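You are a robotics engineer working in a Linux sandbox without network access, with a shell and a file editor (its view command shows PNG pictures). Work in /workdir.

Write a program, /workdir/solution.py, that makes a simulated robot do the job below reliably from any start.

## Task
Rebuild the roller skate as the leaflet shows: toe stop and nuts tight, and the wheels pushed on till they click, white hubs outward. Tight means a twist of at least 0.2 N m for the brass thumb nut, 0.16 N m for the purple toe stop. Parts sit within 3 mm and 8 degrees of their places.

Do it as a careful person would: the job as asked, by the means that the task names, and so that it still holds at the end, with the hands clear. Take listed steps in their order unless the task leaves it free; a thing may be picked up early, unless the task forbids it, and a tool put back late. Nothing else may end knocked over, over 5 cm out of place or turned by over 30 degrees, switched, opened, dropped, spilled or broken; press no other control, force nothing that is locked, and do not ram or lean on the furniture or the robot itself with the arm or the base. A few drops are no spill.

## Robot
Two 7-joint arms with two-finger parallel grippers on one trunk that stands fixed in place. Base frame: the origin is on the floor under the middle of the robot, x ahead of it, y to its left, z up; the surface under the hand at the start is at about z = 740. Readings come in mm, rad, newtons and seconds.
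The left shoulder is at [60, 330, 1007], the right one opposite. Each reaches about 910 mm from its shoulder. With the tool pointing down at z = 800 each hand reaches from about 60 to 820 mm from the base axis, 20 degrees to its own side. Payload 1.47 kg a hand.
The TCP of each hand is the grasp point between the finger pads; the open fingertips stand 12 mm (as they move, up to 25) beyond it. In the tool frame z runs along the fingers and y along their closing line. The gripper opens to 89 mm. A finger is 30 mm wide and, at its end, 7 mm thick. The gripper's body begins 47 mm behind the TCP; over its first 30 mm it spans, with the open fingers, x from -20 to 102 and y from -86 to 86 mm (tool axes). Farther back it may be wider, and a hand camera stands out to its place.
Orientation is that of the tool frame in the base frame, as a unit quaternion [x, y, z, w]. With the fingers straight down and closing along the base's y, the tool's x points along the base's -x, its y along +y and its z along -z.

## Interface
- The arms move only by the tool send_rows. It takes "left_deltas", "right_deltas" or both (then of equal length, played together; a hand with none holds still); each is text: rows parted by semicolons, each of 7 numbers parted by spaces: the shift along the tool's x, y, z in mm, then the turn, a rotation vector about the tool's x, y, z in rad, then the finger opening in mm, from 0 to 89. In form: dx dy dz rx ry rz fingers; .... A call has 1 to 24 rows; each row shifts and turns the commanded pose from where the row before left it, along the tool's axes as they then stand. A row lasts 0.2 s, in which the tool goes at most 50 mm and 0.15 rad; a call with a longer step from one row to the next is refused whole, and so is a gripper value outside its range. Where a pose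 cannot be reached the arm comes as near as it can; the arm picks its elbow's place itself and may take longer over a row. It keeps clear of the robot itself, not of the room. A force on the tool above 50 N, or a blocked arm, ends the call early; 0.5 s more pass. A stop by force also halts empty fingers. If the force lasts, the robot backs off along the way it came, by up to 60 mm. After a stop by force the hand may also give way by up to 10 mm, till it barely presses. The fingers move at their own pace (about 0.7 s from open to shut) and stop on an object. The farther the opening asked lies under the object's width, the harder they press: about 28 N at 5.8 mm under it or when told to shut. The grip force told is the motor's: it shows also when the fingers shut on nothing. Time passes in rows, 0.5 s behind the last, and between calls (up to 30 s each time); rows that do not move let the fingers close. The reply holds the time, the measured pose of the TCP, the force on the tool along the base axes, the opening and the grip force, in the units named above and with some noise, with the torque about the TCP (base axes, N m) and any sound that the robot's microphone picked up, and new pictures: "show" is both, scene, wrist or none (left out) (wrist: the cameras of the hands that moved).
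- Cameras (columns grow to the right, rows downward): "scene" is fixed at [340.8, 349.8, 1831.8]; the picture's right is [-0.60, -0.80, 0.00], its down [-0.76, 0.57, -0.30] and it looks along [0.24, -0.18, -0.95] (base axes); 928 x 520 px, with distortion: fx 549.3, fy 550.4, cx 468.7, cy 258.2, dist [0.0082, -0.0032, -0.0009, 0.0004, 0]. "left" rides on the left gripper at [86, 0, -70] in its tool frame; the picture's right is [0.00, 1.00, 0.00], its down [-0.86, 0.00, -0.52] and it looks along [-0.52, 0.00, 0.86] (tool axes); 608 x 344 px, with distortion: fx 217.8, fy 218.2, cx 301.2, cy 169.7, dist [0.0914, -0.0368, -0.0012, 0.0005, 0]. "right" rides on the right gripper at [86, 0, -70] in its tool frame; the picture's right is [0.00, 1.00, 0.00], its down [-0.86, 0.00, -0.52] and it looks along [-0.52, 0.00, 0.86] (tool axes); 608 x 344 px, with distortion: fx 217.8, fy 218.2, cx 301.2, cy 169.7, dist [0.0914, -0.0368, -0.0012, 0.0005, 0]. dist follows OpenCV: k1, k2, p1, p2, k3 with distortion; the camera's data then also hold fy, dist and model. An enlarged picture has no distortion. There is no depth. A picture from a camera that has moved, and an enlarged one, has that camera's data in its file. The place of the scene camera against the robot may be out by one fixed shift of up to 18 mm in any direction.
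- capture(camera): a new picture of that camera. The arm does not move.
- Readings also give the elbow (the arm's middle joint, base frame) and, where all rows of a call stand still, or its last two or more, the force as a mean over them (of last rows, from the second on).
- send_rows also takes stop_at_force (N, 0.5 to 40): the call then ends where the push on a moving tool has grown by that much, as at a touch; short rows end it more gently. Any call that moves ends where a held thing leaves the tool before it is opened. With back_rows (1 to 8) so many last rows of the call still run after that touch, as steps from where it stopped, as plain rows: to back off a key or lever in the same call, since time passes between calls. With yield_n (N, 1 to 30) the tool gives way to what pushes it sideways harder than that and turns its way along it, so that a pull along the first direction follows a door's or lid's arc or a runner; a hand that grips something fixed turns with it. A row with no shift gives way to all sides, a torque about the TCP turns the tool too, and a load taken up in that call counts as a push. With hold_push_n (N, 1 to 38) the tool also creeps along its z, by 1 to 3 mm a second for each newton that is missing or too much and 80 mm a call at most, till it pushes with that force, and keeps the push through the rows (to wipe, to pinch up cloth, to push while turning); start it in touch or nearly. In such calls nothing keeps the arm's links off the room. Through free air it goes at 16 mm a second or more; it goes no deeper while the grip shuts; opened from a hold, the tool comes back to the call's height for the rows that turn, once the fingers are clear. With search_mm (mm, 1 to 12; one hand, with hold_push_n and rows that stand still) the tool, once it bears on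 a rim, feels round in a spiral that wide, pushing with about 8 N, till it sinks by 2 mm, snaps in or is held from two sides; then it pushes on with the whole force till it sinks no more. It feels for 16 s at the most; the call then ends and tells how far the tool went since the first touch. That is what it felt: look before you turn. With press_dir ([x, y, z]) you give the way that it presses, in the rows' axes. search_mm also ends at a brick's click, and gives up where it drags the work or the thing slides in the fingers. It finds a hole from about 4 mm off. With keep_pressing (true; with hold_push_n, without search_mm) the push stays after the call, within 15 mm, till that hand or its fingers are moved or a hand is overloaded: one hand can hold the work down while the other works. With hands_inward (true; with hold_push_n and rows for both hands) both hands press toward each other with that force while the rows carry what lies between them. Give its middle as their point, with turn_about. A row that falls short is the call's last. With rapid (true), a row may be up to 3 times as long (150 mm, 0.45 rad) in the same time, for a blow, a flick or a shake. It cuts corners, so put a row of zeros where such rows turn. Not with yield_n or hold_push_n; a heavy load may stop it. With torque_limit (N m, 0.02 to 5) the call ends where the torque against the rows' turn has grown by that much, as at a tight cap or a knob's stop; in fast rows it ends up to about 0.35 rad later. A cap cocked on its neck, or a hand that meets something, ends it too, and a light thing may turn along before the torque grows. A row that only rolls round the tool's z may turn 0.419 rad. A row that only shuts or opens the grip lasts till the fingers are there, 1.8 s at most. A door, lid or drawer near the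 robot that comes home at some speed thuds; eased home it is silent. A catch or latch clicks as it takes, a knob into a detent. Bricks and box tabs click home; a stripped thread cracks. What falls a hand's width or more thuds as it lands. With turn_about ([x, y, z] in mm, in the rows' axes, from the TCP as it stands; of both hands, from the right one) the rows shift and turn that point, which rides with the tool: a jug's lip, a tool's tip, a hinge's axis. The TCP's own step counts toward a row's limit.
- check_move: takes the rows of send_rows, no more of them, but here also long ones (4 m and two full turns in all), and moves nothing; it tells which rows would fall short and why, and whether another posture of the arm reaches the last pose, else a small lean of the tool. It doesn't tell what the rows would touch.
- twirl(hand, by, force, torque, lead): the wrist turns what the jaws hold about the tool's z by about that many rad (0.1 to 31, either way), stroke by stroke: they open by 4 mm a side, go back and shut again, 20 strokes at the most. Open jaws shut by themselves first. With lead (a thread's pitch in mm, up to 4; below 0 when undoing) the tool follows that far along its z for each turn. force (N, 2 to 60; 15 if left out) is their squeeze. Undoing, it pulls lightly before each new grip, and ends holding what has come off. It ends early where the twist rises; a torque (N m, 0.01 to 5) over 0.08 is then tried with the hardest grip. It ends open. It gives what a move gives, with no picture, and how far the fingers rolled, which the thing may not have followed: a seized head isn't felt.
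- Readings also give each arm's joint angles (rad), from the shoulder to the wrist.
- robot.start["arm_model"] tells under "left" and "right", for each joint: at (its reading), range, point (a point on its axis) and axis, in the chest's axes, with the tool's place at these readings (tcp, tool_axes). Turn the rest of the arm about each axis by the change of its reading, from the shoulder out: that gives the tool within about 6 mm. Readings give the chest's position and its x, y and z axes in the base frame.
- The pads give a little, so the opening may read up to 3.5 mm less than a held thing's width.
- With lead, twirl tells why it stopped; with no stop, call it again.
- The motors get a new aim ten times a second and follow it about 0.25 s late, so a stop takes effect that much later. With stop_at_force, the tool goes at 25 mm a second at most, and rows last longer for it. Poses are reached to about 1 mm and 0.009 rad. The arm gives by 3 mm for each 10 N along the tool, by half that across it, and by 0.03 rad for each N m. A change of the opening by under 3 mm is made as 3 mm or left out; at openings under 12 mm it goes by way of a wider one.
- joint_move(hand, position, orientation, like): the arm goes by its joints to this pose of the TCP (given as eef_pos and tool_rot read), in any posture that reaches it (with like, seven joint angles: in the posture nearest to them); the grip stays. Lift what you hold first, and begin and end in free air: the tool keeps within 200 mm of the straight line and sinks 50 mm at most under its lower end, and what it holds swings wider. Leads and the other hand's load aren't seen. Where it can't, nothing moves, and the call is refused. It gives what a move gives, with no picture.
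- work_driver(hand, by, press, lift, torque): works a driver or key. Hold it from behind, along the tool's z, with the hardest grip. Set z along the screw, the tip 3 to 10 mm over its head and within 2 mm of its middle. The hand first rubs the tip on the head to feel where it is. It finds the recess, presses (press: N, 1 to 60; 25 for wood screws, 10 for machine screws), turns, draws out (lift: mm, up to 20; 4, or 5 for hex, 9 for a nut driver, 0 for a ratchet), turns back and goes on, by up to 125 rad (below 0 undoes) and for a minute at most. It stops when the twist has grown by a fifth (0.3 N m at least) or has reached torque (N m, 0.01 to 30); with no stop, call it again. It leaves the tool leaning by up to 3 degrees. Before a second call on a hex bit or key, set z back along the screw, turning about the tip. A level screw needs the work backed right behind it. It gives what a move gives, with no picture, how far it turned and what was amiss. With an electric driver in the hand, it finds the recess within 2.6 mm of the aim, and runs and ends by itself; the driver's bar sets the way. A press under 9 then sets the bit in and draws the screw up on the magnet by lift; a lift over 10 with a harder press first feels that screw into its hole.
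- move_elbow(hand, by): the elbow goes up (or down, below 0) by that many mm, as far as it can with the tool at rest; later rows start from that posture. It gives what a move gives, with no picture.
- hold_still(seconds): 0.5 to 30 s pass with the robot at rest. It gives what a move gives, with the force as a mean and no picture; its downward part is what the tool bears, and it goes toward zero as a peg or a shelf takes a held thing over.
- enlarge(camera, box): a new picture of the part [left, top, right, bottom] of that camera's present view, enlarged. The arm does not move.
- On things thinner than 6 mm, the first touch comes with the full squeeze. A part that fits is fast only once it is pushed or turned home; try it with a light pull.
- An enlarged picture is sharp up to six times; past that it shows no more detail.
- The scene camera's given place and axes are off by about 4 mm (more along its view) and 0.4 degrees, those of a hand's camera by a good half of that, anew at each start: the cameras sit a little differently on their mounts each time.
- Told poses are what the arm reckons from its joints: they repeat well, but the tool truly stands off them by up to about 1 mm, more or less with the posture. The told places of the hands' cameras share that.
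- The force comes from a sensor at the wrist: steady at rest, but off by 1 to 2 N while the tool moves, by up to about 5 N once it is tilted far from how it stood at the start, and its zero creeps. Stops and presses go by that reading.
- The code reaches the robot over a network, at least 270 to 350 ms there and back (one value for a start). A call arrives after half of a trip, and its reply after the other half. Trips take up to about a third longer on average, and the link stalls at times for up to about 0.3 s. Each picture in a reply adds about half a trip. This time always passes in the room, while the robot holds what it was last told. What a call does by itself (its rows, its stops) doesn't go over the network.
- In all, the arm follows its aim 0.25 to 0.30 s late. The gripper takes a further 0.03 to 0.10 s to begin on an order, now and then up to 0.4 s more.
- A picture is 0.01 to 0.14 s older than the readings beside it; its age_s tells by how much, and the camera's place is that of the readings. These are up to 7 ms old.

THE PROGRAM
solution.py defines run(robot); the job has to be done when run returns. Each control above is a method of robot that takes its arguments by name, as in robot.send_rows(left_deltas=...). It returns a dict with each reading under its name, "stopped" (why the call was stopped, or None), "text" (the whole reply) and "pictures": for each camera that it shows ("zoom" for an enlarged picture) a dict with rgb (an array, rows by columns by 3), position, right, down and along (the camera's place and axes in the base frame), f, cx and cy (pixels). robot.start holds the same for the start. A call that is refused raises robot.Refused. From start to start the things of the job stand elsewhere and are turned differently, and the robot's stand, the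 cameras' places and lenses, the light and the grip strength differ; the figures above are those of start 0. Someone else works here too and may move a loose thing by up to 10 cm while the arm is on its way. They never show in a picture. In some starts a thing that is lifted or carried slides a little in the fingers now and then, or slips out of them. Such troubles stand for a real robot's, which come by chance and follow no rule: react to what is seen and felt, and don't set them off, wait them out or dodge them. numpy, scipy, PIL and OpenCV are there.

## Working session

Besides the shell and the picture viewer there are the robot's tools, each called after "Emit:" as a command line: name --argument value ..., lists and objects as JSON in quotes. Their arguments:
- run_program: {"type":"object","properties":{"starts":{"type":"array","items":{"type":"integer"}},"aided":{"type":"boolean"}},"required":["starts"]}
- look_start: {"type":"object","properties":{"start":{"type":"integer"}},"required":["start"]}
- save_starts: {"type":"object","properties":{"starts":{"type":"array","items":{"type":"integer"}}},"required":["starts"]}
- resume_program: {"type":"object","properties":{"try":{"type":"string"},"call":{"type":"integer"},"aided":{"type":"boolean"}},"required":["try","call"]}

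Start 0 reads:
time: 0.0
left_eef_pos: [420.6, 328.7, 1131.0]
left_tool_rot: [0.0, 1.0, -0.001, 0.0]
left_wrist_force: [0.0, 0.0, 0.0]
left_torque: [0.0, 0.0, 0.0]
left_finger_gap: 88.8
left_finger_force: 0.1
left_joint angles: [-1.194, -0.644, 0.787, 1.913, 0.445, 1.702, 2.686]
left_elbow: [40.9, 179.9, 1264.1]
right_eef_pos: [500.0, -72.7, 1126.0]
right_tool_rot: [0.0, 1.0, -0.001, -0.001]
right_wrist_force: [0.0, 0.0, 0.0]
right_torque: [0.0, 0.0, 0.0]
right_finger_gap: 88.8
right_finger_force: 0.0
right_joint angles: [0.157, 0.154, 0.422, 1.412, -0.063, 1.592, -2.569]
right_elbow: [147.9, -293.9, 1289.0]
chest position: [-0.1, 0.0, 1007.0]
chest axes: [[1.0, 0.0, 0.0], [0.0, 1.0, 0.0], [0.0, 0.0, 1.0]]
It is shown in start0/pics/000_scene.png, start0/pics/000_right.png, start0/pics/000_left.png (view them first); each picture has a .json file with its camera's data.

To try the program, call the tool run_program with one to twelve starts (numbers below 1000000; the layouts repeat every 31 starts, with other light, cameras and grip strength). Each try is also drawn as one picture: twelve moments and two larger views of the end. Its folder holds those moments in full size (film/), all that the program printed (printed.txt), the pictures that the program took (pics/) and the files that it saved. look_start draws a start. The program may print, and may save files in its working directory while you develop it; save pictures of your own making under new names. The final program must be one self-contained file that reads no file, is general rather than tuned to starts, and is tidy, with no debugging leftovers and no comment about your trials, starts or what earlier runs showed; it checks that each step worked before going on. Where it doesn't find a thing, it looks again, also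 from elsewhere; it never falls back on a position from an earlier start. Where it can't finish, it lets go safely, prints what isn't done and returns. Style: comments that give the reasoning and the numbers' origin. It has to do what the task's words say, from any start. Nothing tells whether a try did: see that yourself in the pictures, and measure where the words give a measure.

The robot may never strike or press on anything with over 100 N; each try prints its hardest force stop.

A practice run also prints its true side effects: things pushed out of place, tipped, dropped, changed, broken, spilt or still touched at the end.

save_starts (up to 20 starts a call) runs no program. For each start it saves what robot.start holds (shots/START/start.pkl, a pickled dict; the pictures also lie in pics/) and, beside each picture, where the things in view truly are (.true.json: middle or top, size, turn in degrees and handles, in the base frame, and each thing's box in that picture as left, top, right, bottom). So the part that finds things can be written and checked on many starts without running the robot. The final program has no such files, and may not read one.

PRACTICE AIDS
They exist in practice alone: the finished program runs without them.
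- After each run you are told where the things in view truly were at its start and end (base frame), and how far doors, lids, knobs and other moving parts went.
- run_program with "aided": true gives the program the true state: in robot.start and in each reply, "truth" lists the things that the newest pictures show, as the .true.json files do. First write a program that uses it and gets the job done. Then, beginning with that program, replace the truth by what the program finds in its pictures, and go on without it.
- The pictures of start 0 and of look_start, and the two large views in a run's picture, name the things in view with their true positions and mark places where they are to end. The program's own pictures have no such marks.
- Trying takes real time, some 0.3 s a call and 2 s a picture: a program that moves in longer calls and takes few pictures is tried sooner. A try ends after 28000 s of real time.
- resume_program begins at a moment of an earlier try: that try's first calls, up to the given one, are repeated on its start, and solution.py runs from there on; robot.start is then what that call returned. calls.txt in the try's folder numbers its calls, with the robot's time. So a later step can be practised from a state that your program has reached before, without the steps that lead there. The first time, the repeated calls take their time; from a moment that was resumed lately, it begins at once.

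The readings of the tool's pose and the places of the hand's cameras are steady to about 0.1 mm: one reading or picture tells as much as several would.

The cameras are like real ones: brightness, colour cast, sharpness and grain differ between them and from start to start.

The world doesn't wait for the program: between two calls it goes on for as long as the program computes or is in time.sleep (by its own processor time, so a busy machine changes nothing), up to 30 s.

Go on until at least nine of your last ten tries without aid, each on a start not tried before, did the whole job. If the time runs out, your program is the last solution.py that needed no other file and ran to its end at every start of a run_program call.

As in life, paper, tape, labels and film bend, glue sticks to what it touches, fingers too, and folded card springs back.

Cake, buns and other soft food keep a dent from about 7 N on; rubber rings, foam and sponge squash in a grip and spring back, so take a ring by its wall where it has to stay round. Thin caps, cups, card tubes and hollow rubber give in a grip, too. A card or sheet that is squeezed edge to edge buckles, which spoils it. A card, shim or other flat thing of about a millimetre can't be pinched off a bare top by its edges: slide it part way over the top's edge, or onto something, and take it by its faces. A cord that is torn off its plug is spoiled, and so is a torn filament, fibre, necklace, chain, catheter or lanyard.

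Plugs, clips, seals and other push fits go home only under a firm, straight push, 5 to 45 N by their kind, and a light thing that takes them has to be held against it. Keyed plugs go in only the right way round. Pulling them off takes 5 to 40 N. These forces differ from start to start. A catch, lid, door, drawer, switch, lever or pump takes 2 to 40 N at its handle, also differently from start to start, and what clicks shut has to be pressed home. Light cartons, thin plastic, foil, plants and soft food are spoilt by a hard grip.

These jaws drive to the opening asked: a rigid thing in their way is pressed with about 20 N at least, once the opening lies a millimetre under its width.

```bash
cd /workdir; ls -laR . | head -50; cat start0/pics/*.json; nproc; python3 -V
```

```text
.:
total 16
drwxr-xr-x  4 agent agent 4096 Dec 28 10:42 .
drwxr-xr-x 22 root  root  4096 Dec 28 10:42 ..
drwxr-xr-x  2 agent agent 4096 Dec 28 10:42 pics
drwxr-xr-x  3 agent agent 4096 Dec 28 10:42 start0

./pics:
total 8
drwxr-xr-x 2 agent agent 4096 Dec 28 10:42 .
drwxr-xr-x 4 agent agent 4096 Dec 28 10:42 ..

./start0:
total 12
drwxr-xr-x 3 agent agent 4096 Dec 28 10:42 .
drwxr-xr-x 4 agent agent 4096 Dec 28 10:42 ..
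drwxr-xr-x 2 agent agent 4096 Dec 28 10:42 pics

./start0/pics:
total 1400
drwxr-xr-x 2 agent agent   4096 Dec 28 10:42 .
drwxr-xr-x 3 agent agent   4096 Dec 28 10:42 ..
-rw-r--r-- 1 agent agent    272 Jan  1  1970 000_left.json
-rw-r--r-- 1 agent agent 321204 Jan  1  1970 000_left.png
-rw-r--r-- 1 agent agent    269 Jan  1  1970 000_right.json
-rw-r--r-- 1 agent agent 322154 Jan  1  1970 000_right.png
-rw-r--r-- 1 agent agent    276 Jan  1  1970 000_scene.json
-rw-r--r-- 1 agent agent 765642 Jan  1  1970 000_scene.png
{"position": [335.0, 328.4, 1200.8], "right": [0.0019, 1.0, 0.0012], "down": [0.8558, -0.0022, 0.5174], "along": [0.5174, 0.0001, -0.8558], "f": 217.8, "cx": 301.2, "cy": 169.7, "fy": 218.2, "dist": [0.0914, -0.0368, -0.0012, 0.0005, 0], "model": "radial", "age_s": 0.049}{"position": [414.2, -72.6, 1196.3], "right": [0.0015, 1.0, 0.0009], "down": [0.8566, -0.0016, 0.5158], "along": [0.5158, -0.0, -0.8566], "f": 217.8, "cx": 301.2, "cy": 169.7, "fy": 218.2, "dist": [0.0914, -0.0368, -0.0012, 0.0005, 0], "model": "radial", "age_s": 0.04}{"position": [340.8, 349.8, 1831.8], "right": [-0.5998, -0.8001, 0.0], "down": [-0.7639, 0.5727, -0.2975], "along": [0.2381, -0.1785, -0.9547], "f": 549.3, "cx": 468.7, "cy": 258.2, "fy": 550.4, "dist": [0.0082, -0.0032, -0.0009, 0.0004, 0], "model": "radial", "age_s": 0.067}2
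Python 3.13.15
```

View /workdir/start0/pics/000_scene.png

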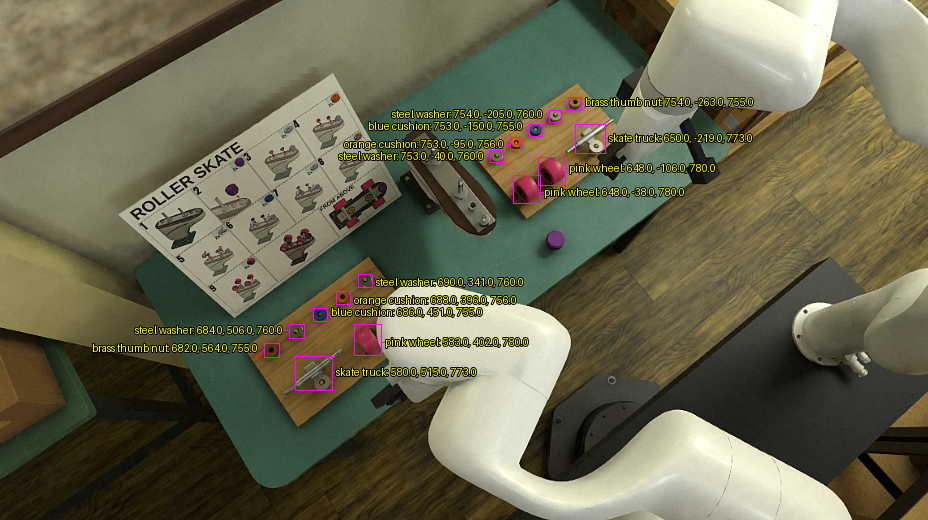

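View /workdir/start0/pics/000_right.png

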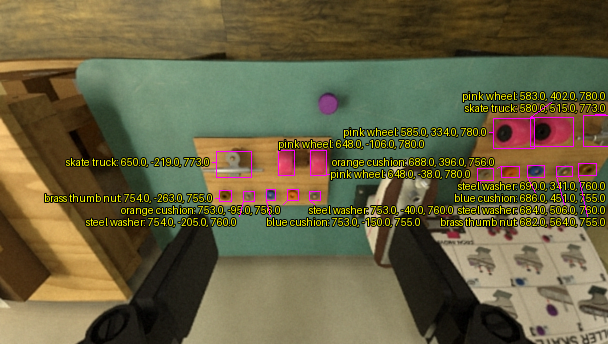

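View /workdir/start0/pics/000_left.png

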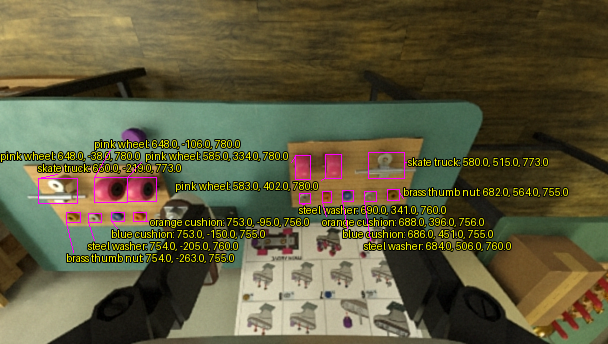

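Emit:
save_starts --starts '[0,1,2,3,4,5,6,7,8,9,10,11,12,13,14,15,16,17,18,19]'

```text
shots/0: start.pkl, pics/000_scene.true.json, pics/000_right.true.json, pics/000_left.true.json
shots/1: start.pkl, pics/000_scene.true.json, pics/000_right.true.json, pics/000_left.true.json
shots/2: start.pkl, pics/000_scene.true.json, pics/000_right.true.json, pics/000_left.true.json
shots/3: start.pkl, pics/000_scene.true.json, pics/000_right.true.json, pics/000_left.true.json
shots/4: start.pkl, pics/000_scene.true.json, pics/000_right.true.json, pics/000_left.true.json
shots/5: start.pkl, pics/000_scene.true.json, pics/000_right.true.json, pics/000_left.true.json
shots/6: start.pkl, pics/000_scene.true.json, pics/000_right.true.json, pics/000_left.true.json
shots/7: start.pkl, pics/000_scene.true.json, pics/000_right.true.json, pics/000_left.true.json
shots/8: start.pkl, pics/000_scene.true.json, pics/000_right.true.json, pics/000_left.true.json
shots/9: start.pkl, pics/000_scene.true.json, pics/000_right.true.json, pics/000_left.true.json
shots/10: start.pkl, pics/000_scene.true.json, pics/000_right.true.json, pics/000_left.true.json
shots/11: start.pkl, pics/000_scene.true.json, pics/000_right.true.json, pics/000_left.true.json
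shots/12: start.pkl, pics/000_scene.true.json, pics/000_right.true.json, pics/000_left.true.json
shots/13: start.pkl, pics/000_scene.true.json, pics/000_right.true.json, pics/000_left.true.json
shots/14: start.pkl, pics/000_scene.true.json, pics/000_right.true.json, pics/000_left.true.json
shots/15: start.pkl, pics/000_scene.true.json, pics/000_right.true.json, pics/000_left.true.json
shots/16: start.pkl, pics/000_scene.true.json, pics/000_right.true.json, pics/000_left.true.json
shots/17: start.pkl, pics/000_scene.true.json, pics/000_right.true.json, pics/000_left.true.json
shots/18: start.pkl, pics/000_scene.true.json, pics/000_right.true.json, pics/000_left.true.json
shots/19: start.pkl, pics/000_scene.true.json, pics/000_right.true.json, pics/000_left.true.json
```

Emit:
look_start --start 1

```text
time: 0.0
left_eef_pos: [334.8, 204.5, 1156.4]
left_tool_rot: [-0.001, 1.0, 0.0, -0.001]
left_wrist_force: [0.0, 0.0, 0.0]
left_torque: [0.0, 0.0, 0.0]
left_finger_gap: 88.8
left_finger_force: 0.1
left_joint angles: [1.176, -0.634, -0.454, 1.977, -0.267, 1.744, -2.384]
left_elbow: [29.0, 463.9, 1271.0]
right_eef_pos: [375.8, -110.0, 1108.2]
right_tool_rot: [0.0, 1.0, 0.0, 0.0]
right_wrist_force: [0.0, 0.0, 0.0]
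right_torque: [0.0, 0.0, 0.0]
right_finger_gap: 88.8
right_finger_force: 0.1
right_joint angles: [0.941, -0.321, -0.271, 1.948, -0.086, 1.503, -2.452]
right_elbow: [45.0, -374.0, 1300.9]
chest position: [0.0, 0.1, 1006.9]
chest axes: [[1.0, 0.0, 0.0], [0.0, 1.0, 0.0], [0.0, 0.0, 1.0]]
pictures: runs/002_start1/pics/000_scene.png, runs/002_start1/pics/000_right.png, runs/002_start1/pics/000_left.png
```

```bash
cd /workdir; ls shots/0 shots/0/pics; cat shots/0/pics/000_scene.true.json; echo; cat shots/0/pics/000_right.true.json; python3 -c "
import pickle
s=pickle.load(open('shots/0/start.pkl','rb'))
for k,v in s.items():
    if k!='pictures': print(k,v)
for k,v in s['pictures'].items(): print(k,{a:(b if a!='rgb' else b.shape) for a,b in v.items()})
"
```

```text
shots/0:
pics
start.pkl

shots/0/pics:
000_left.json
000_left.png
000_left.true.json
000_right.json
000_right.png
000_right.true.json
000_scene.json
000_scene.png
000_scene.true.json
{"time_s": 0.0, "things": [{"name": "steel washer", "centre": [690.0, 341.0, 760.0], "size": [27.0, 26.0, 5.0], "yaw": -88.0, "tilt": 0, "foot_top_z": [758.0, 763.0], "box": [358, 274, 372, 287]}, {"name": "orange cushion", "centre": [688.0, 396.0, 756.0], "size": [25.0, 24.0, 12.0], "yaw": -88.0, "tilt": 0, "foot_top_z": [750.0, 762.0], "box": [336, 291, 350, 304]}, {"name": "blue cushion", "centre": [686.0, 451.0, 755.0], "size": [25.0, 24.0, 11.0], "yaw": -88.0, "tilt": 0, "foot_top_z": [750.0, 761.0], "box": [313, 308, 327, 321]}, {"name": "steel washer", "centre": [684.0, 506.0, 760.0], "size": [27.0, 26.0, 5.0], "yaw": -88.0, "tilt": 0, "foot_top_z": [758.0, 763.0], "box": [289, 324, 304, 338]}, {"name": "skate truck", "centre": [580.0, 515.0, 773.0], "size": [56.0, 72.0, 47.0], "yaw": 2.0, "tilt": 0, "foot_top_z": [750.0, 797.0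], "box": [295, 356, 332, 390]}, {"name": "steel washer", "centre": [753.0, -40.0, 760.0], "size": [27.0, 26.0, 5.0], "yaw": -90.0, "tilt": 0, "foot_top_z": [758.0, 763.0], "box": [490, 150, 503, 162]}, {"name": "orange cushion", "centre": [753.0, -95.0, 756.0], "size": [25.0, 24.0, 12.0], "yaw": -90.0, "tilt": 0, "foot_top_z": [750.0, 762.0], "box": [510, 137, 522, 149]}, {"name": "blue cushion", "centre": [753.0, -150.0, 755.0], "size": [25.0, 24.0, 11.0], "yaw": -90.0, "tilt": 0, "foot_top_z": [750.0, 761.0], "box": [529, 124, 542, 136]}, {"name": "steel washer", "centre": [754.0, -205.0, 760.0], "size": [27.0, 26.0, 5.0], "yaw": -90.0, "tilt": 0, "foot_top_z": [758.0, 763.0], "box": [549, 110, 561, 122]}, {"name": "skate truck", "centre": [650.0, -219.0, 773.0], "size": [56.0, 72.0, 47.0], "yaw": 0.0, "tilt": 0, "foot_top_z": [750.0, 797.0], "box": [575, 124, 605, 153]}, {"name": "pink wheel", "centre": [585.0, 334.0, 780.0], "size": [54.0, 54.0, 30.0], "yaw": -65.0, "tilt": 90, "foot_top_z": [753.0, 807.0]}, {"name": "pink wheel", "centre": [583.0, 402.0, 780.0], "size": [54.0, 54.0, 30.0], "yaw": -65.0, "tilt": 90, "foot_top_z": [753.0, 807.0], "box": [354, 324, 381, 355]}, {"name": "brass thumb nut", "centre": [682.0, 564.0, 755.0], "size": [27.0, 26.0, 11.0], "yaw": -88.0, "tilt": 0, "foot_top_z": [750.0, 761.0], "box": [264, 343, 279, 357]}, {"name": "pink wheel", "centre": [648.0, -38.0, 780.0], "size": [54.0, 54.0, 30.0], "yaw": -112.0, "tilt": 90, "foot_top_z": [753.0, 807.0], "box": [513, 175, 540, 203]}, {"name": "pink wheel", "centre": [648.0, -106.0, 780.0], "size": [54.0, 54.0, 30.0], "yaw": -112.0, "tilt": 90, "foot_top_z": [753.0, 807.0], "box": [538, 157, 565, 185]}, {"name": "brass thumb nut", "centre": [754.0, -263.0, 755.0], "size": [27.0, 26.0, 11.0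], "yaw": -90.0, "tilt": 0, "foot_top_z": [750.0, 761.0], "box": [568, 97, 581, 110]}]}
{"time_s": 0.0, "things": [{"name": "steel washer", "centre": [690.0, 341.0, 760.0], "size": [27.0, 26.0, 5.0], "yaw": -88.0, "tilt": 0, "foot_top_z": [758.0, 763.0], "box": [477, 168, 493, 180]}, {"name": "orange cushion", "centre": [688.0, 396.0, 756.0], "size": [25.0, 24.0, 12.0], "yaw": -88.0, "tilt": 0, "foot_top_z": [750.0, 762.0], "box": [501, 166, 519, 177]}, {"name": "blue cushion", "centre": [686.0, 451.0, 755.0], "size": [25.0, 24.0, 11.0], "yaw": -88.0, "tilt": 0, "foot_top_z": [750.0, 761.0], "box": [527, 165, 544, 177]}, {"name": "steel washer", "centre": [684.0, 506.0, 760.0], "size": [27.0, 26.0, 5.0], "yaw": -88.0, "tilt": 0, "foot_top_z": [758.0, 763.0], "box": [556, 166, 572, 176]}, {"name": "skate truck", "centre": [580.0, 515.0, 773.0], "size": [56.0, 72.0, 47.0], "yaw": 2.0, "tilt": 0, "foot_top_z": [750.0, 797.0], "box": [583, 115, 628, 146]}, {"name": "steel washer", "centre": [753.0, -40.0, 760.0], "size": [27.0, 26.0, 5.0], "yaw": -90.0, "tilt": 0, "foot_top_z": [758.0, 763.0], "box": [309, 191, 320, 200]}, {"name": "orange cushion", "centre": [753.0, -95.0, 756.0], "size": [25.0, 24.0, 12.0], "yaw": -90.0, "tilt": 0, "foot_top_z": [750.0, 762.0], "box": [287, 189, 298, 200]}, {"name": "blue cushion", "centre": [753.0, -150.0, 755.0], "size": [25.0, 24.0, 11.0], "yaw": -90.0, "tilt": 0, "foot_top_z": [750.0, 761.0], "box": [266, 189, 275, 200]}, {"name": "steel washer", "centre": [754.0, -205.0, 760.0], "size": [27.0, 26.0, 5.0], "yaw": -90.0, "tilt": 0, "foot_top_z": [758.0, 763.0], "box": [243, 191, 254, 201]}, {"name": "skate truck", "centre": [650.0, -219.0, 773.0], "size": [56.0, 72.0, 47.0], "yaw": 0.0, "tilt": 0, "foot_top_z": [750.0, 797.0], "box": [216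, 151, 251, 177]}, {"name": "pink wheel", "centre": [585.0, 334.0, 780.0], "size": [54.0, 54.0, 30.0], "yaw": -65.0, "tilt": 90, "foot_top_z": [753.0, 807.0], "box": [493, 118, 534, 148]}, {"name": "pink wheel", "centre": [583.0, 402.0, 780.0], "size": [54.0, 54.0, 30.0], "yaw": -65.0, "tilt": 90, "foot_top_z": [753.0, 807.0], "box": [530, 117, 573, 146]}, {"name": "brass thumb nut", "centre": [682.0, 564.0, 755.0], "size": [27.0, 26.0, 11.0], "yaw": -88.0, "tilt": 0, "foot_top_z": [750.0, 761.0], "box": [578, 163, 596, 175]}, {"name": "pink wheel", "centre": [648.0, -38.0, 780.0], "size": [54.0, 54.0, 30.0], "yaw": -112.0, "tilt": 90, "foot_top_z": [753.0, 807.0], "box": [310, 150, 326, 175]}, {"name": "pink wheel", "centre": [648.0, -106.0, 780.0], "size": [54.0, 54.0, 30.0], "yaw": -112.0, "tilt": 90, "foot_top_z": [753.0, 807.0], "box": [278, 150, 294, 175]}, {"name": "brass thumb nut", "centre": [754.0, -263.0, 755.0], "size": [27.0, 26.0, 11.0], "yaw": -90.0, "tilt": 0, "foot_top_z": [750.0, 761.0], "box": [219, 190, 231, 201]}]}stopped None
text time: 0.0
left_eef_pos: [420.6, 328.7, 1131.0]
left_tool_rot: [0.0, 1.0, -0.001, 0.0]
left_wrist_force: [0.0, 0.0, 0.0]
left_torque: [0.0, 0.0, 0.0]
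left_finger_gap: 88.8
left_finger_force: 0.1
left_joint angles: [-1.194, -0.644, 0.787, 1.913, 0.445, 1.702, 2.686]
left_elbow: [40.9, 179.9, 1264.1]
right_eef_pos: [500.0, -72.7, 1126.0]
right_tool_rot: [0.0, 1.0, -0.001, -0.001]
right_wrist_force: [0.0, 0.0, 0.0]
right_torque: [0.0, 0.0, 0.0]
right_finger_gap: 88.8
right_finger_force: 0.0
right_joint angles: [0.157, 0.154, 0.422, 1.412, -0.063, 1.592, -2.569]
right_elbow: [147.9, -293.9, 1289.0]
chest position: [-0.1, 0.0, 1007.0]
chest axes: [[1.0, 0.0, 0.0], [0.0, 1.0, 0.0], [0.0, 0.0, 1.0]]
time 0.0
left_eef_pos [420.6, 328.7, 1131.0]
left_tool_rot [0.0, 1.0, -0.001, 0.0]
left_wrist_force [0.0, 0.0, 0.0]
left_torque [0.0, 0.0, 0.0]
left_finger_gap 88.8
left_finger_force 0.1
left_joint angles [-1.194, -0.644, 0.787, 1.913, 0.445, 1.702, 2.686]
left_elbow [40.9, 179.9, 1264.1]
right_eef_pos [500.0, -72.7, 1126.0]
right_tool_rot [0.0, 1.0, -0.001, -0.001]
right_wrist_force [0.0, 0.0, 0.0]
right_torque [0.0, 0.0, 0.0]
right_finger_gap 88.8
right_finger_force 0.0
right_joint angles [0.157, 0.154, 0.422, 1.412, -0.063, 1.592, -2.569]
right_elbow [147.9, -293.9, 1289.0]
chest position [-0.1, 0.0, 1007.0]
chest axes [[1.0, 0.0, 0.0], [0.0, 1.0, 0.0], [0.0, 0.0, 1.0]]
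arm_model {'left': {'at': [-1.19381, -0.64368, 0.78749, 1.91271, 0.44488, 1.70222, 2.68606], 'range': [[-3.05433, 3.05433], [-2.02458, 2.05949], [-3.05433, 3.05433], [-0.05236, 3.15905], [-3.05433, 3.05433], [-1.65806, 3.10669], [-3.05433, 3.05433]], 'point': [[60.0, 330.0, 0.0], [60.0, 330.0, 0.0], [-4.7, 166.5, 234.4], [40.8, 180.4, 256.6], [352.2, 295.7, 370.8], [352.2, 295.7, 370.8], [420.5, 329.0, 273.8]], 'axis': [[0.0, 0.0, -1.0], [-0.9298, 0.3681, 0.0], [0.2209, 0.558, -0.7999], [-0.4474, 0.7867, 0.4253], [-0.8905, -0.4357, -0.1308], [-0.4393, 0.8983, -0.0014], [-0.0004, 0.0014, 1.0]], 'slides': [False, False, False, False, False, False, False], 'tcp': [420.5, 328.8, 124.0], 'tool_axes': [[-1.0, 0.0007, -0.0004], [0.0007, 1.0, -0.0014], [0.0004, -0.0014, -1.0]]}, 'right': {'at': [0.15673, 0.15324, 0.42167, 1.4118, -0.06318, 1.59174, -2.5686], 'range': [[-3.05433, 3.05433], [-2.02458, 2.05949], [-3.05433, 3.05433], [-0.05236, 3.15905], [-3.05433, 3.05433], [-1.65806, 3.10669], [-3.05433, 3.05433]], 'point': [[60.0, -330.0, 0.0], [60.0, -330.0, 0.0], [104.2, -323.0, 289.6], [147.6, -294.4, 282.3], [436.7, -113.6, 366.1], [436.7, -113.6, 366.1], [500.5, -72.6, 268.9]], 'axis': [[0.0, 0.0, 1.0], [-0.1561, 0.9877, 0.0], [0.1507, 0.0238, 0.9883], [-0.542, 0.838, 0.0625], [0.8402, 0.542, 0.019], [-0.5421, 0.8403, -0.0006], [-0.0014, -0.0016, -1.0]], 'slides': [False, False, False, False, False, False, False], 'tcp': [500.2, -72.8, 119.1], 'tool_axes': [[-1.0, 0.0001, 0.0014], [0.0001, 1.0, -0.0016], [-0.0014, -0.0016, -1.0]]}}
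scene {'position': array([ 340.8,  349.8, 1831.8]), 'right': array([-0.5998, -0.8001,  0.    ]), 'down': array([-0.7639,  0.5727, -0.2975]), 'along': array([ 0.2381, -0.1785, -0.9547]), 'f': 549.3, 'cx': 468.7, 'cy': 258.2, 'fy': 550.4, 'dist': array([ 0.0082, -0.0032, -0.0009,  0.0004,  0.    ]), 'model': 'radial', 'age_s': 0.067, 'rgb': (520, 928, 3)}
right {'position': array([ 414.2,  -72.6, 1196.3]), 'right': array([1.5e-03, 1.0e+00, 9.0e-04]), 'down': array([ 0.8566, -0.0016,  0.5158]), 'along': array([ 0.5158, -0.    , -0.8566]), 'f': 217.8, 'cx': 301.2, 'cy': 169.7, 'fy': 218.2, 'dist': array([ 0.0914, -0.0368, -0.0012,  0.0005,  0.    ]), 'model': 'radial', 'age_s': 0.04, 'rgb': (344, 608, 3)}
left {'position': array([ 335. ,  328.4, 1200.8]), 'right': array([0.0019, 1.    , 0.0012]), 'down': array([ 0.8558, -0.0022,  0.5174]), 'along': array([ 5.174e-01,  1.000e-04, -8.558e-01]), 'f': 217.8, 'cx': 301.2, 'cy': 169.7, 'fy': 218.2, 'dist': array([ 0.0914, -0.0368, -0.0012,  0.0005,  0.    ]), 'model': 'radial', 'age_s': 0.049, 'rgb': (344, 608, 3)}
```

View /workdir/runs/002_start1/pics/000_scene.png

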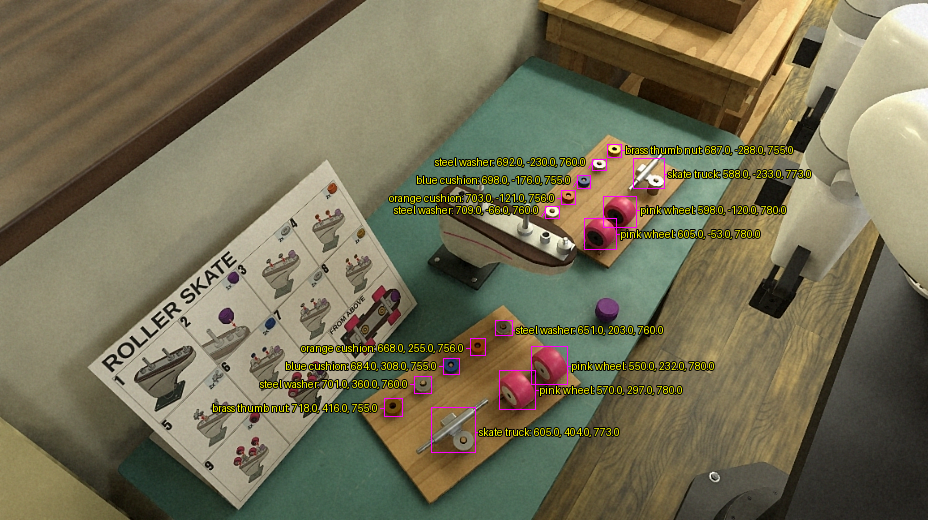

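```bash
cd /workdir; cat > solution.py <<'EOF'
from PIL import Image
def run(robot):
    print(robot.start.get('truth'))
    boxes = {'leaf':[110,60,420,330],'l1':[115,170,265,290],'l2':[190,110,340,230],'l3':[260,70,410,190],'l4':[170,220,320,330],'l5':[270,160,410,280],
      'skate':[385,115,525,250],'br':[470,75,640,225],'bl':[240,250,410,430],'toe':[520,210,590,270]}
    for k,b in boxes.items():
        r = robot.enlarge(camera='scene', box=b)
        print(k, r['text'], r['pictures']['zoom']['rgb'].shape, {a:v for a,v in r['pictures']['zoom'].items() if a!='rgb'})
        Image.fromarray(r['pictures']['zoom']['rgb']).save('z_%s.png'%k)
EOF
python3 - <<'EOF'
import pickle
from PIL import Image
ims=[]
for i in range(20):
    s=pickle.load(open(f'/workdir/shots/{i}/start.pkl','rb'))
    ims.append(Image.fromarray(s['pictures']['scene']['rgb']))
for k in range(0,20,6):
    W=Image.new('RGB',(928*2,520*3))
    for j,im in enumerate(ims[k:k+6]):
        W.paste(im,((j%2)*928,(j//2)*520))
    W.save(f'/tmp/sheet{k}.png')
EOF
```

```text
(no output)
```

Emit:
run_program --starts '[0]' --aided true

```text
start 0: the program ran to its end; ended at 9 s after 10 calls; force stops 0; side effects: none; picture: runs/003_start0/film.png
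truly, at the start (base frame, mm): steel washer middle [690.0, 341.0, 760.0], turned -88.0 degrees; orange cushion middle [688.0, 396.0, 756.0], turned -88.0 degrees; blue cushion middle [686.0, 451.0, 755.0], turned -88.0 degrees; steel washer middle [684.0, 506.0, 760.0], turned -88.0 degrees; skate truck middle [580.0, 515.0, 773.0], turned 2.0 degrees; steel washer middle [753.0, -40.0, 760.0], turned -90.0 degrees; orange cushion middle [753.0, -95.0, 756.0], turned -90.0 degrees; blue cushion middle [753.0, -150.0, 755.0], turned -90.0 degrees; steel washer middle [754.0, -205.0, 760.0], turned -90.0 degrees; skate truck middle [650.0, -219.0, 773.0], turned 0.0 degrees; pink wheel middle [585.0, 334.0, 780.0], turned -65.0 degrees; pink wheel middle [583.0, 402.0, 780.0], turned -65.0 degrees; brass thumb nut middle [682.0, 564.0, 755.0], turned -88.0 degrees; pink wheel middle [648.0, -38.0, 780.0], turned -112.0 degrees; pink wheel middle [648.0, -106.0, 780.0], turned -112.0 degrees; brass thumb nut middle [754.0, -263.0, 755.0], turned -90.0 degrees
truly, at the end (base frame, mm): steel washer middle [690.0, 341.0, 760.0], turned -88.0 degrees; orange cushion middle [688.0, 396.0, 756.0], turned -88.0 degrees; blue cushion middle [686.0, 451.0, 755.0], turned -88.0 degrees; steel washer middle [684.0, 506.0, 760.0], turned -88.0 degrees; skate truck middle [580.0, 515.0, 773.0], turned 2.0 degrees; steel washer middle [753.0, -40.0, 760.0], turned -90.0 degrees; orange cushion middle [753.0, -95.0, 756.0], turned -90.0 degrees; blue cushion middle [753.0, -150.0, 755.0], turned -90.0 degrees; steel washer middle [754.0, -205.0, 760.0], turned -90.0 degrees; skate truck middle [650.0, -219.0, 773.0], turned 0.0 degrees; pink wheel middle [585.0, 334.0, 780.0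], turned -65.0 degrees; pink wheel middle [583.0, 402.0, 780.0], turned -65.0 degrees; brass thumb nut middle [682.0, 564.0, 755.0], turned -88.0 degrees; pink wheel middle [648.0, -38.0, 780.0], turned -112.0 degrees; pink wheel middle [648.0, -106.0, 780.0], turned -112.0 degrees; brass thumb nut middle [754.0, -263.0, 755.0], turned -90.0 degrees
975]), 'along': array([ 0.2381, -0.1785, -0.9547]), 'f': 2379.3, 'cx': 1669.1, 'cy': 380.2, 'age_s': 0.121}
l2 4.33 times; it has an f, cx and cy of its own (518, 928, 3) {'position': array([ 340.8,  349.8, 1831.8]), 'right': array([-0.5998, -0.8001,  0.    ]), 'down': array([-0.7639,  0.5727, -0.2975]), 'along': array([ 0.2381, -0.1785, -0.9547]), 'f': 2379.3, 'cx': 1345.1, 'cy': 639.6, 'age_s': 0.107}
l3 4.33 times; it has an f, cx and cy of its own (518, 928, 3) {'position': array([ 340.8,  349.8, 1831.8]), 'right': array([-0.5998, -0.8001,  0.    ]), 'down': array([-0.7639,  0.5727, -0.2975]), 'along': array([ 0.2381, -0.1785, -0.9547]), 'f': 2380.9, 'cx': 1042.9, 'cy': 812.5, 'age_s': 0.087}
l4 4.72 times; it has an f, cx and cy of its own (518, 928, 3) {'position': array([ 340.8,  349.8, 1831.8]), 'right': array([-0.5998, -0.8001,  0.    ]), 'down': array([-0.7639,  0.5727, -0.2975]), 'along': array([ 0.2381, -0.1785, -0.9547]), 'f': 2595.1, 'cx': 1519.7, 'cy': 179.6, 'age_s': 0.111}
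l5 4.33 times; it has an f, cx and cy of its own (518, 928, 3) {'position': array([ 340.8,  349.8, 1831.8]), 'right': array([-0.5998, -0.8001,  0.    ]), 'down': array([-0.7639,  0.5727, -0.2975]), 'along': array([ 0.2381, -0.1785, -0.9547]), 'f': 2379.3, 'cx': 1021.0, 'cy': 424.0, 'age_s': 0.114}
skate 3.85 times; it has an f, cx and cy of its own (518, 928, 3) {'position': array([ 340.8,  349.8, 1831.8]), 'right': array([-0.5998, -0.8001,  0.    ]), 'down': array([-0.7639,  0.5727, -0.2975]), 'along': array([ 0.2381, -0.1785, -0.9547]), 'f': 2116.0, 'cx': 516.6, 'cy': 549.8, 'age_s': 0.107}
br 3.47 times; it has an f, cx and cy of its own (518, 928, 3) {'position': array([ 340.8,  349.8, 1831.8]), 'right': array([-0.5998, -0.8001,  0.    ]), 'down': array([-0.7639,  0.5727, -0.2975]), 'along': array([ 0.2381, -0.1785, -0.9547]), 'f': 1905.2, 'cx': 165.0, 'cy': 632.8, 'age_s': 0.074}
bl 2.89 times; it has an f, cx and cy of its own (518, 928, 3) {'position': array([ 340.8,  349.8, 1831.8]), 'right': array([-0.5998, -0.8001,  0.    ]), 'down': array([-0.7639,  0.5727, -0.2975]), 'along': array([ 0.2381, -0.1785, -0.9547]), 'f': 1585.1, 'cx': 878.3, 'cy': 23.5, 'age_s': 0.107}
toe 8.66 times; it has an f, cx and cy of its own (518, 928, 3) {'position': array([ 340.8,  349.8, 1831.8]), 'right': array([-0.5998, -0.8001,  0.    ]), 'down': array([-0.7639,  0.5727, -0.2975]), 'along': array([ 0.2381, -0.1785, -0.9547]), 'f': 4755.4, 'cx': -282.9, 'cy': 416.1, 'age_s': 0.067}
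```

```bash
cd /workdir; ls -R runs/003_start0; head -c 1500 runs/003_start0/printed.txt; cat runs/003_start0/calls.txt
```

```text
runs/003_start0:
calls.txt
film
film.png
pics
printed.txt
solution.py
z_bl.png
z_br.png
z_l1.png
z_l2.png
z_l3.png
z_l4.png
z_l5.png
z_leaf.png
z_skate.png
z_toe.png

runs/003_start0/film:
00_0s.png
01_0s.png
02_0s.png
03_6s.png
04_6s.png
05_6s.png
06_6s.png
07_6s.png
08_6s.png
09_9s.png
10_9s.png
11_9s.png

runs/003_start0/pics:
000_left.json
000_left.png
000_right.json
000_right.png
000_scene.json
000_scene.png
001_zoom.json
001_zoom.png
002_zoom.json
002_zoom.png
003_zoom.json
003_zoom.png
004_zoom.json
004_zoom.png
005_zoom.json
005_zoom.png
006_zoom.json
006_zoom.png
007_zoom.json
007_zoom.png
009_zoom.json
009_zoom.png
010_zoom.json
010_zoom.png
011_zoom.json
011_zoom.png
[{'name': 'steel washer', 'centre': [690.0, 341.0, 760.0], 'size': [27.0, 26.0, 5.0], 'yaw': -88.0, 'tilt': 0, 'foot_top_z': [758.0, 763.0]}, {'name': 'orange cushion', 'centre': [688.0, 396.0, 756.0], 'size': [25.0, 24.0, 12.0], 'yaw': -88.0, 'tilt': 0, 'foot_top_z': [750.0, 762.0]}, {'name': 'blue cushion', 'centre': [686.0, 451.0, 755.0], 'size': [25.0, 24.0, 11.0], 'yaw': -88.0, 'tilt': 0, 'foot_top_z': [750.0, 761.0]}, {'name': 'steel washer', 'centre': [684.0, 506.0, 760.0], 'size': [27.0, 26.0, 5.0], 'yaw': -88.0, 'tilt': 0, 'foot_top_z': [758.0, 763.0]}, {'name': 'skate truck', 'centre': [580.0, 515.0, 773.0], 'size': [56.0, 72.0, 47.0], 'yaw': 2.0, 'tilt': 0, 'foot_top_z': [750.0, 797.0]}, {'name': 'steel washer', 'centre': [753.0, -40.0, 760.0], 'size': [27.0, 26.0, 5.0], 'yaw': -90.0, 'tilt': 0, 'foot_top_z': [758.0, 763.0]}, {'name': 'orange cushion', 'centre': [753.0, -95.0, 756.0], 'size': [25.0, 24.0, 12.0], 'yaw': -90.0, 'tilt': 0, 'foot_top_z': [750.0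, 762.0]}, {'name': 'blue cushion', 'centre': [753.0, -150.0, 755.0], 'size': [25.0, 24.0, 11.0], 'yaw': -90.0, 'tilt': 0, 'foot_top_z': [750.0, 761.0]}, {'name': 'steel washer', 'centre': [754.0, -205.0, 760.0], 'size': [27.0, 26.0, 5.0], 'yaw': -90.0, 'tilt': 0, 'foot_top_z': [758.0, 763.0]}, {'name': 'skate truck', 'centre': [650.0, -219.0, 773.0], 'size': [56.0, 72.0, 47.0], 'yaw': 0.0, 'tilt': 0, 'foot_top_z': [750.0, 797.0]}, {'name': 'pink wheel', 'centre': [585.0, 334.0, 780.0], 'size': [54.0, 54.0, 30.0]1 0.2 s enlarge
2 1.1 s enlarge
3 2.0 s enlarge
4 3.0 s enlarge
5 3.9 s enlarge
6 4.8 s enlarge
7 5.6 s enlarge
8 6.5 s enlarge
9 7.4 s enlarge
10 8.4 s enlarge
```

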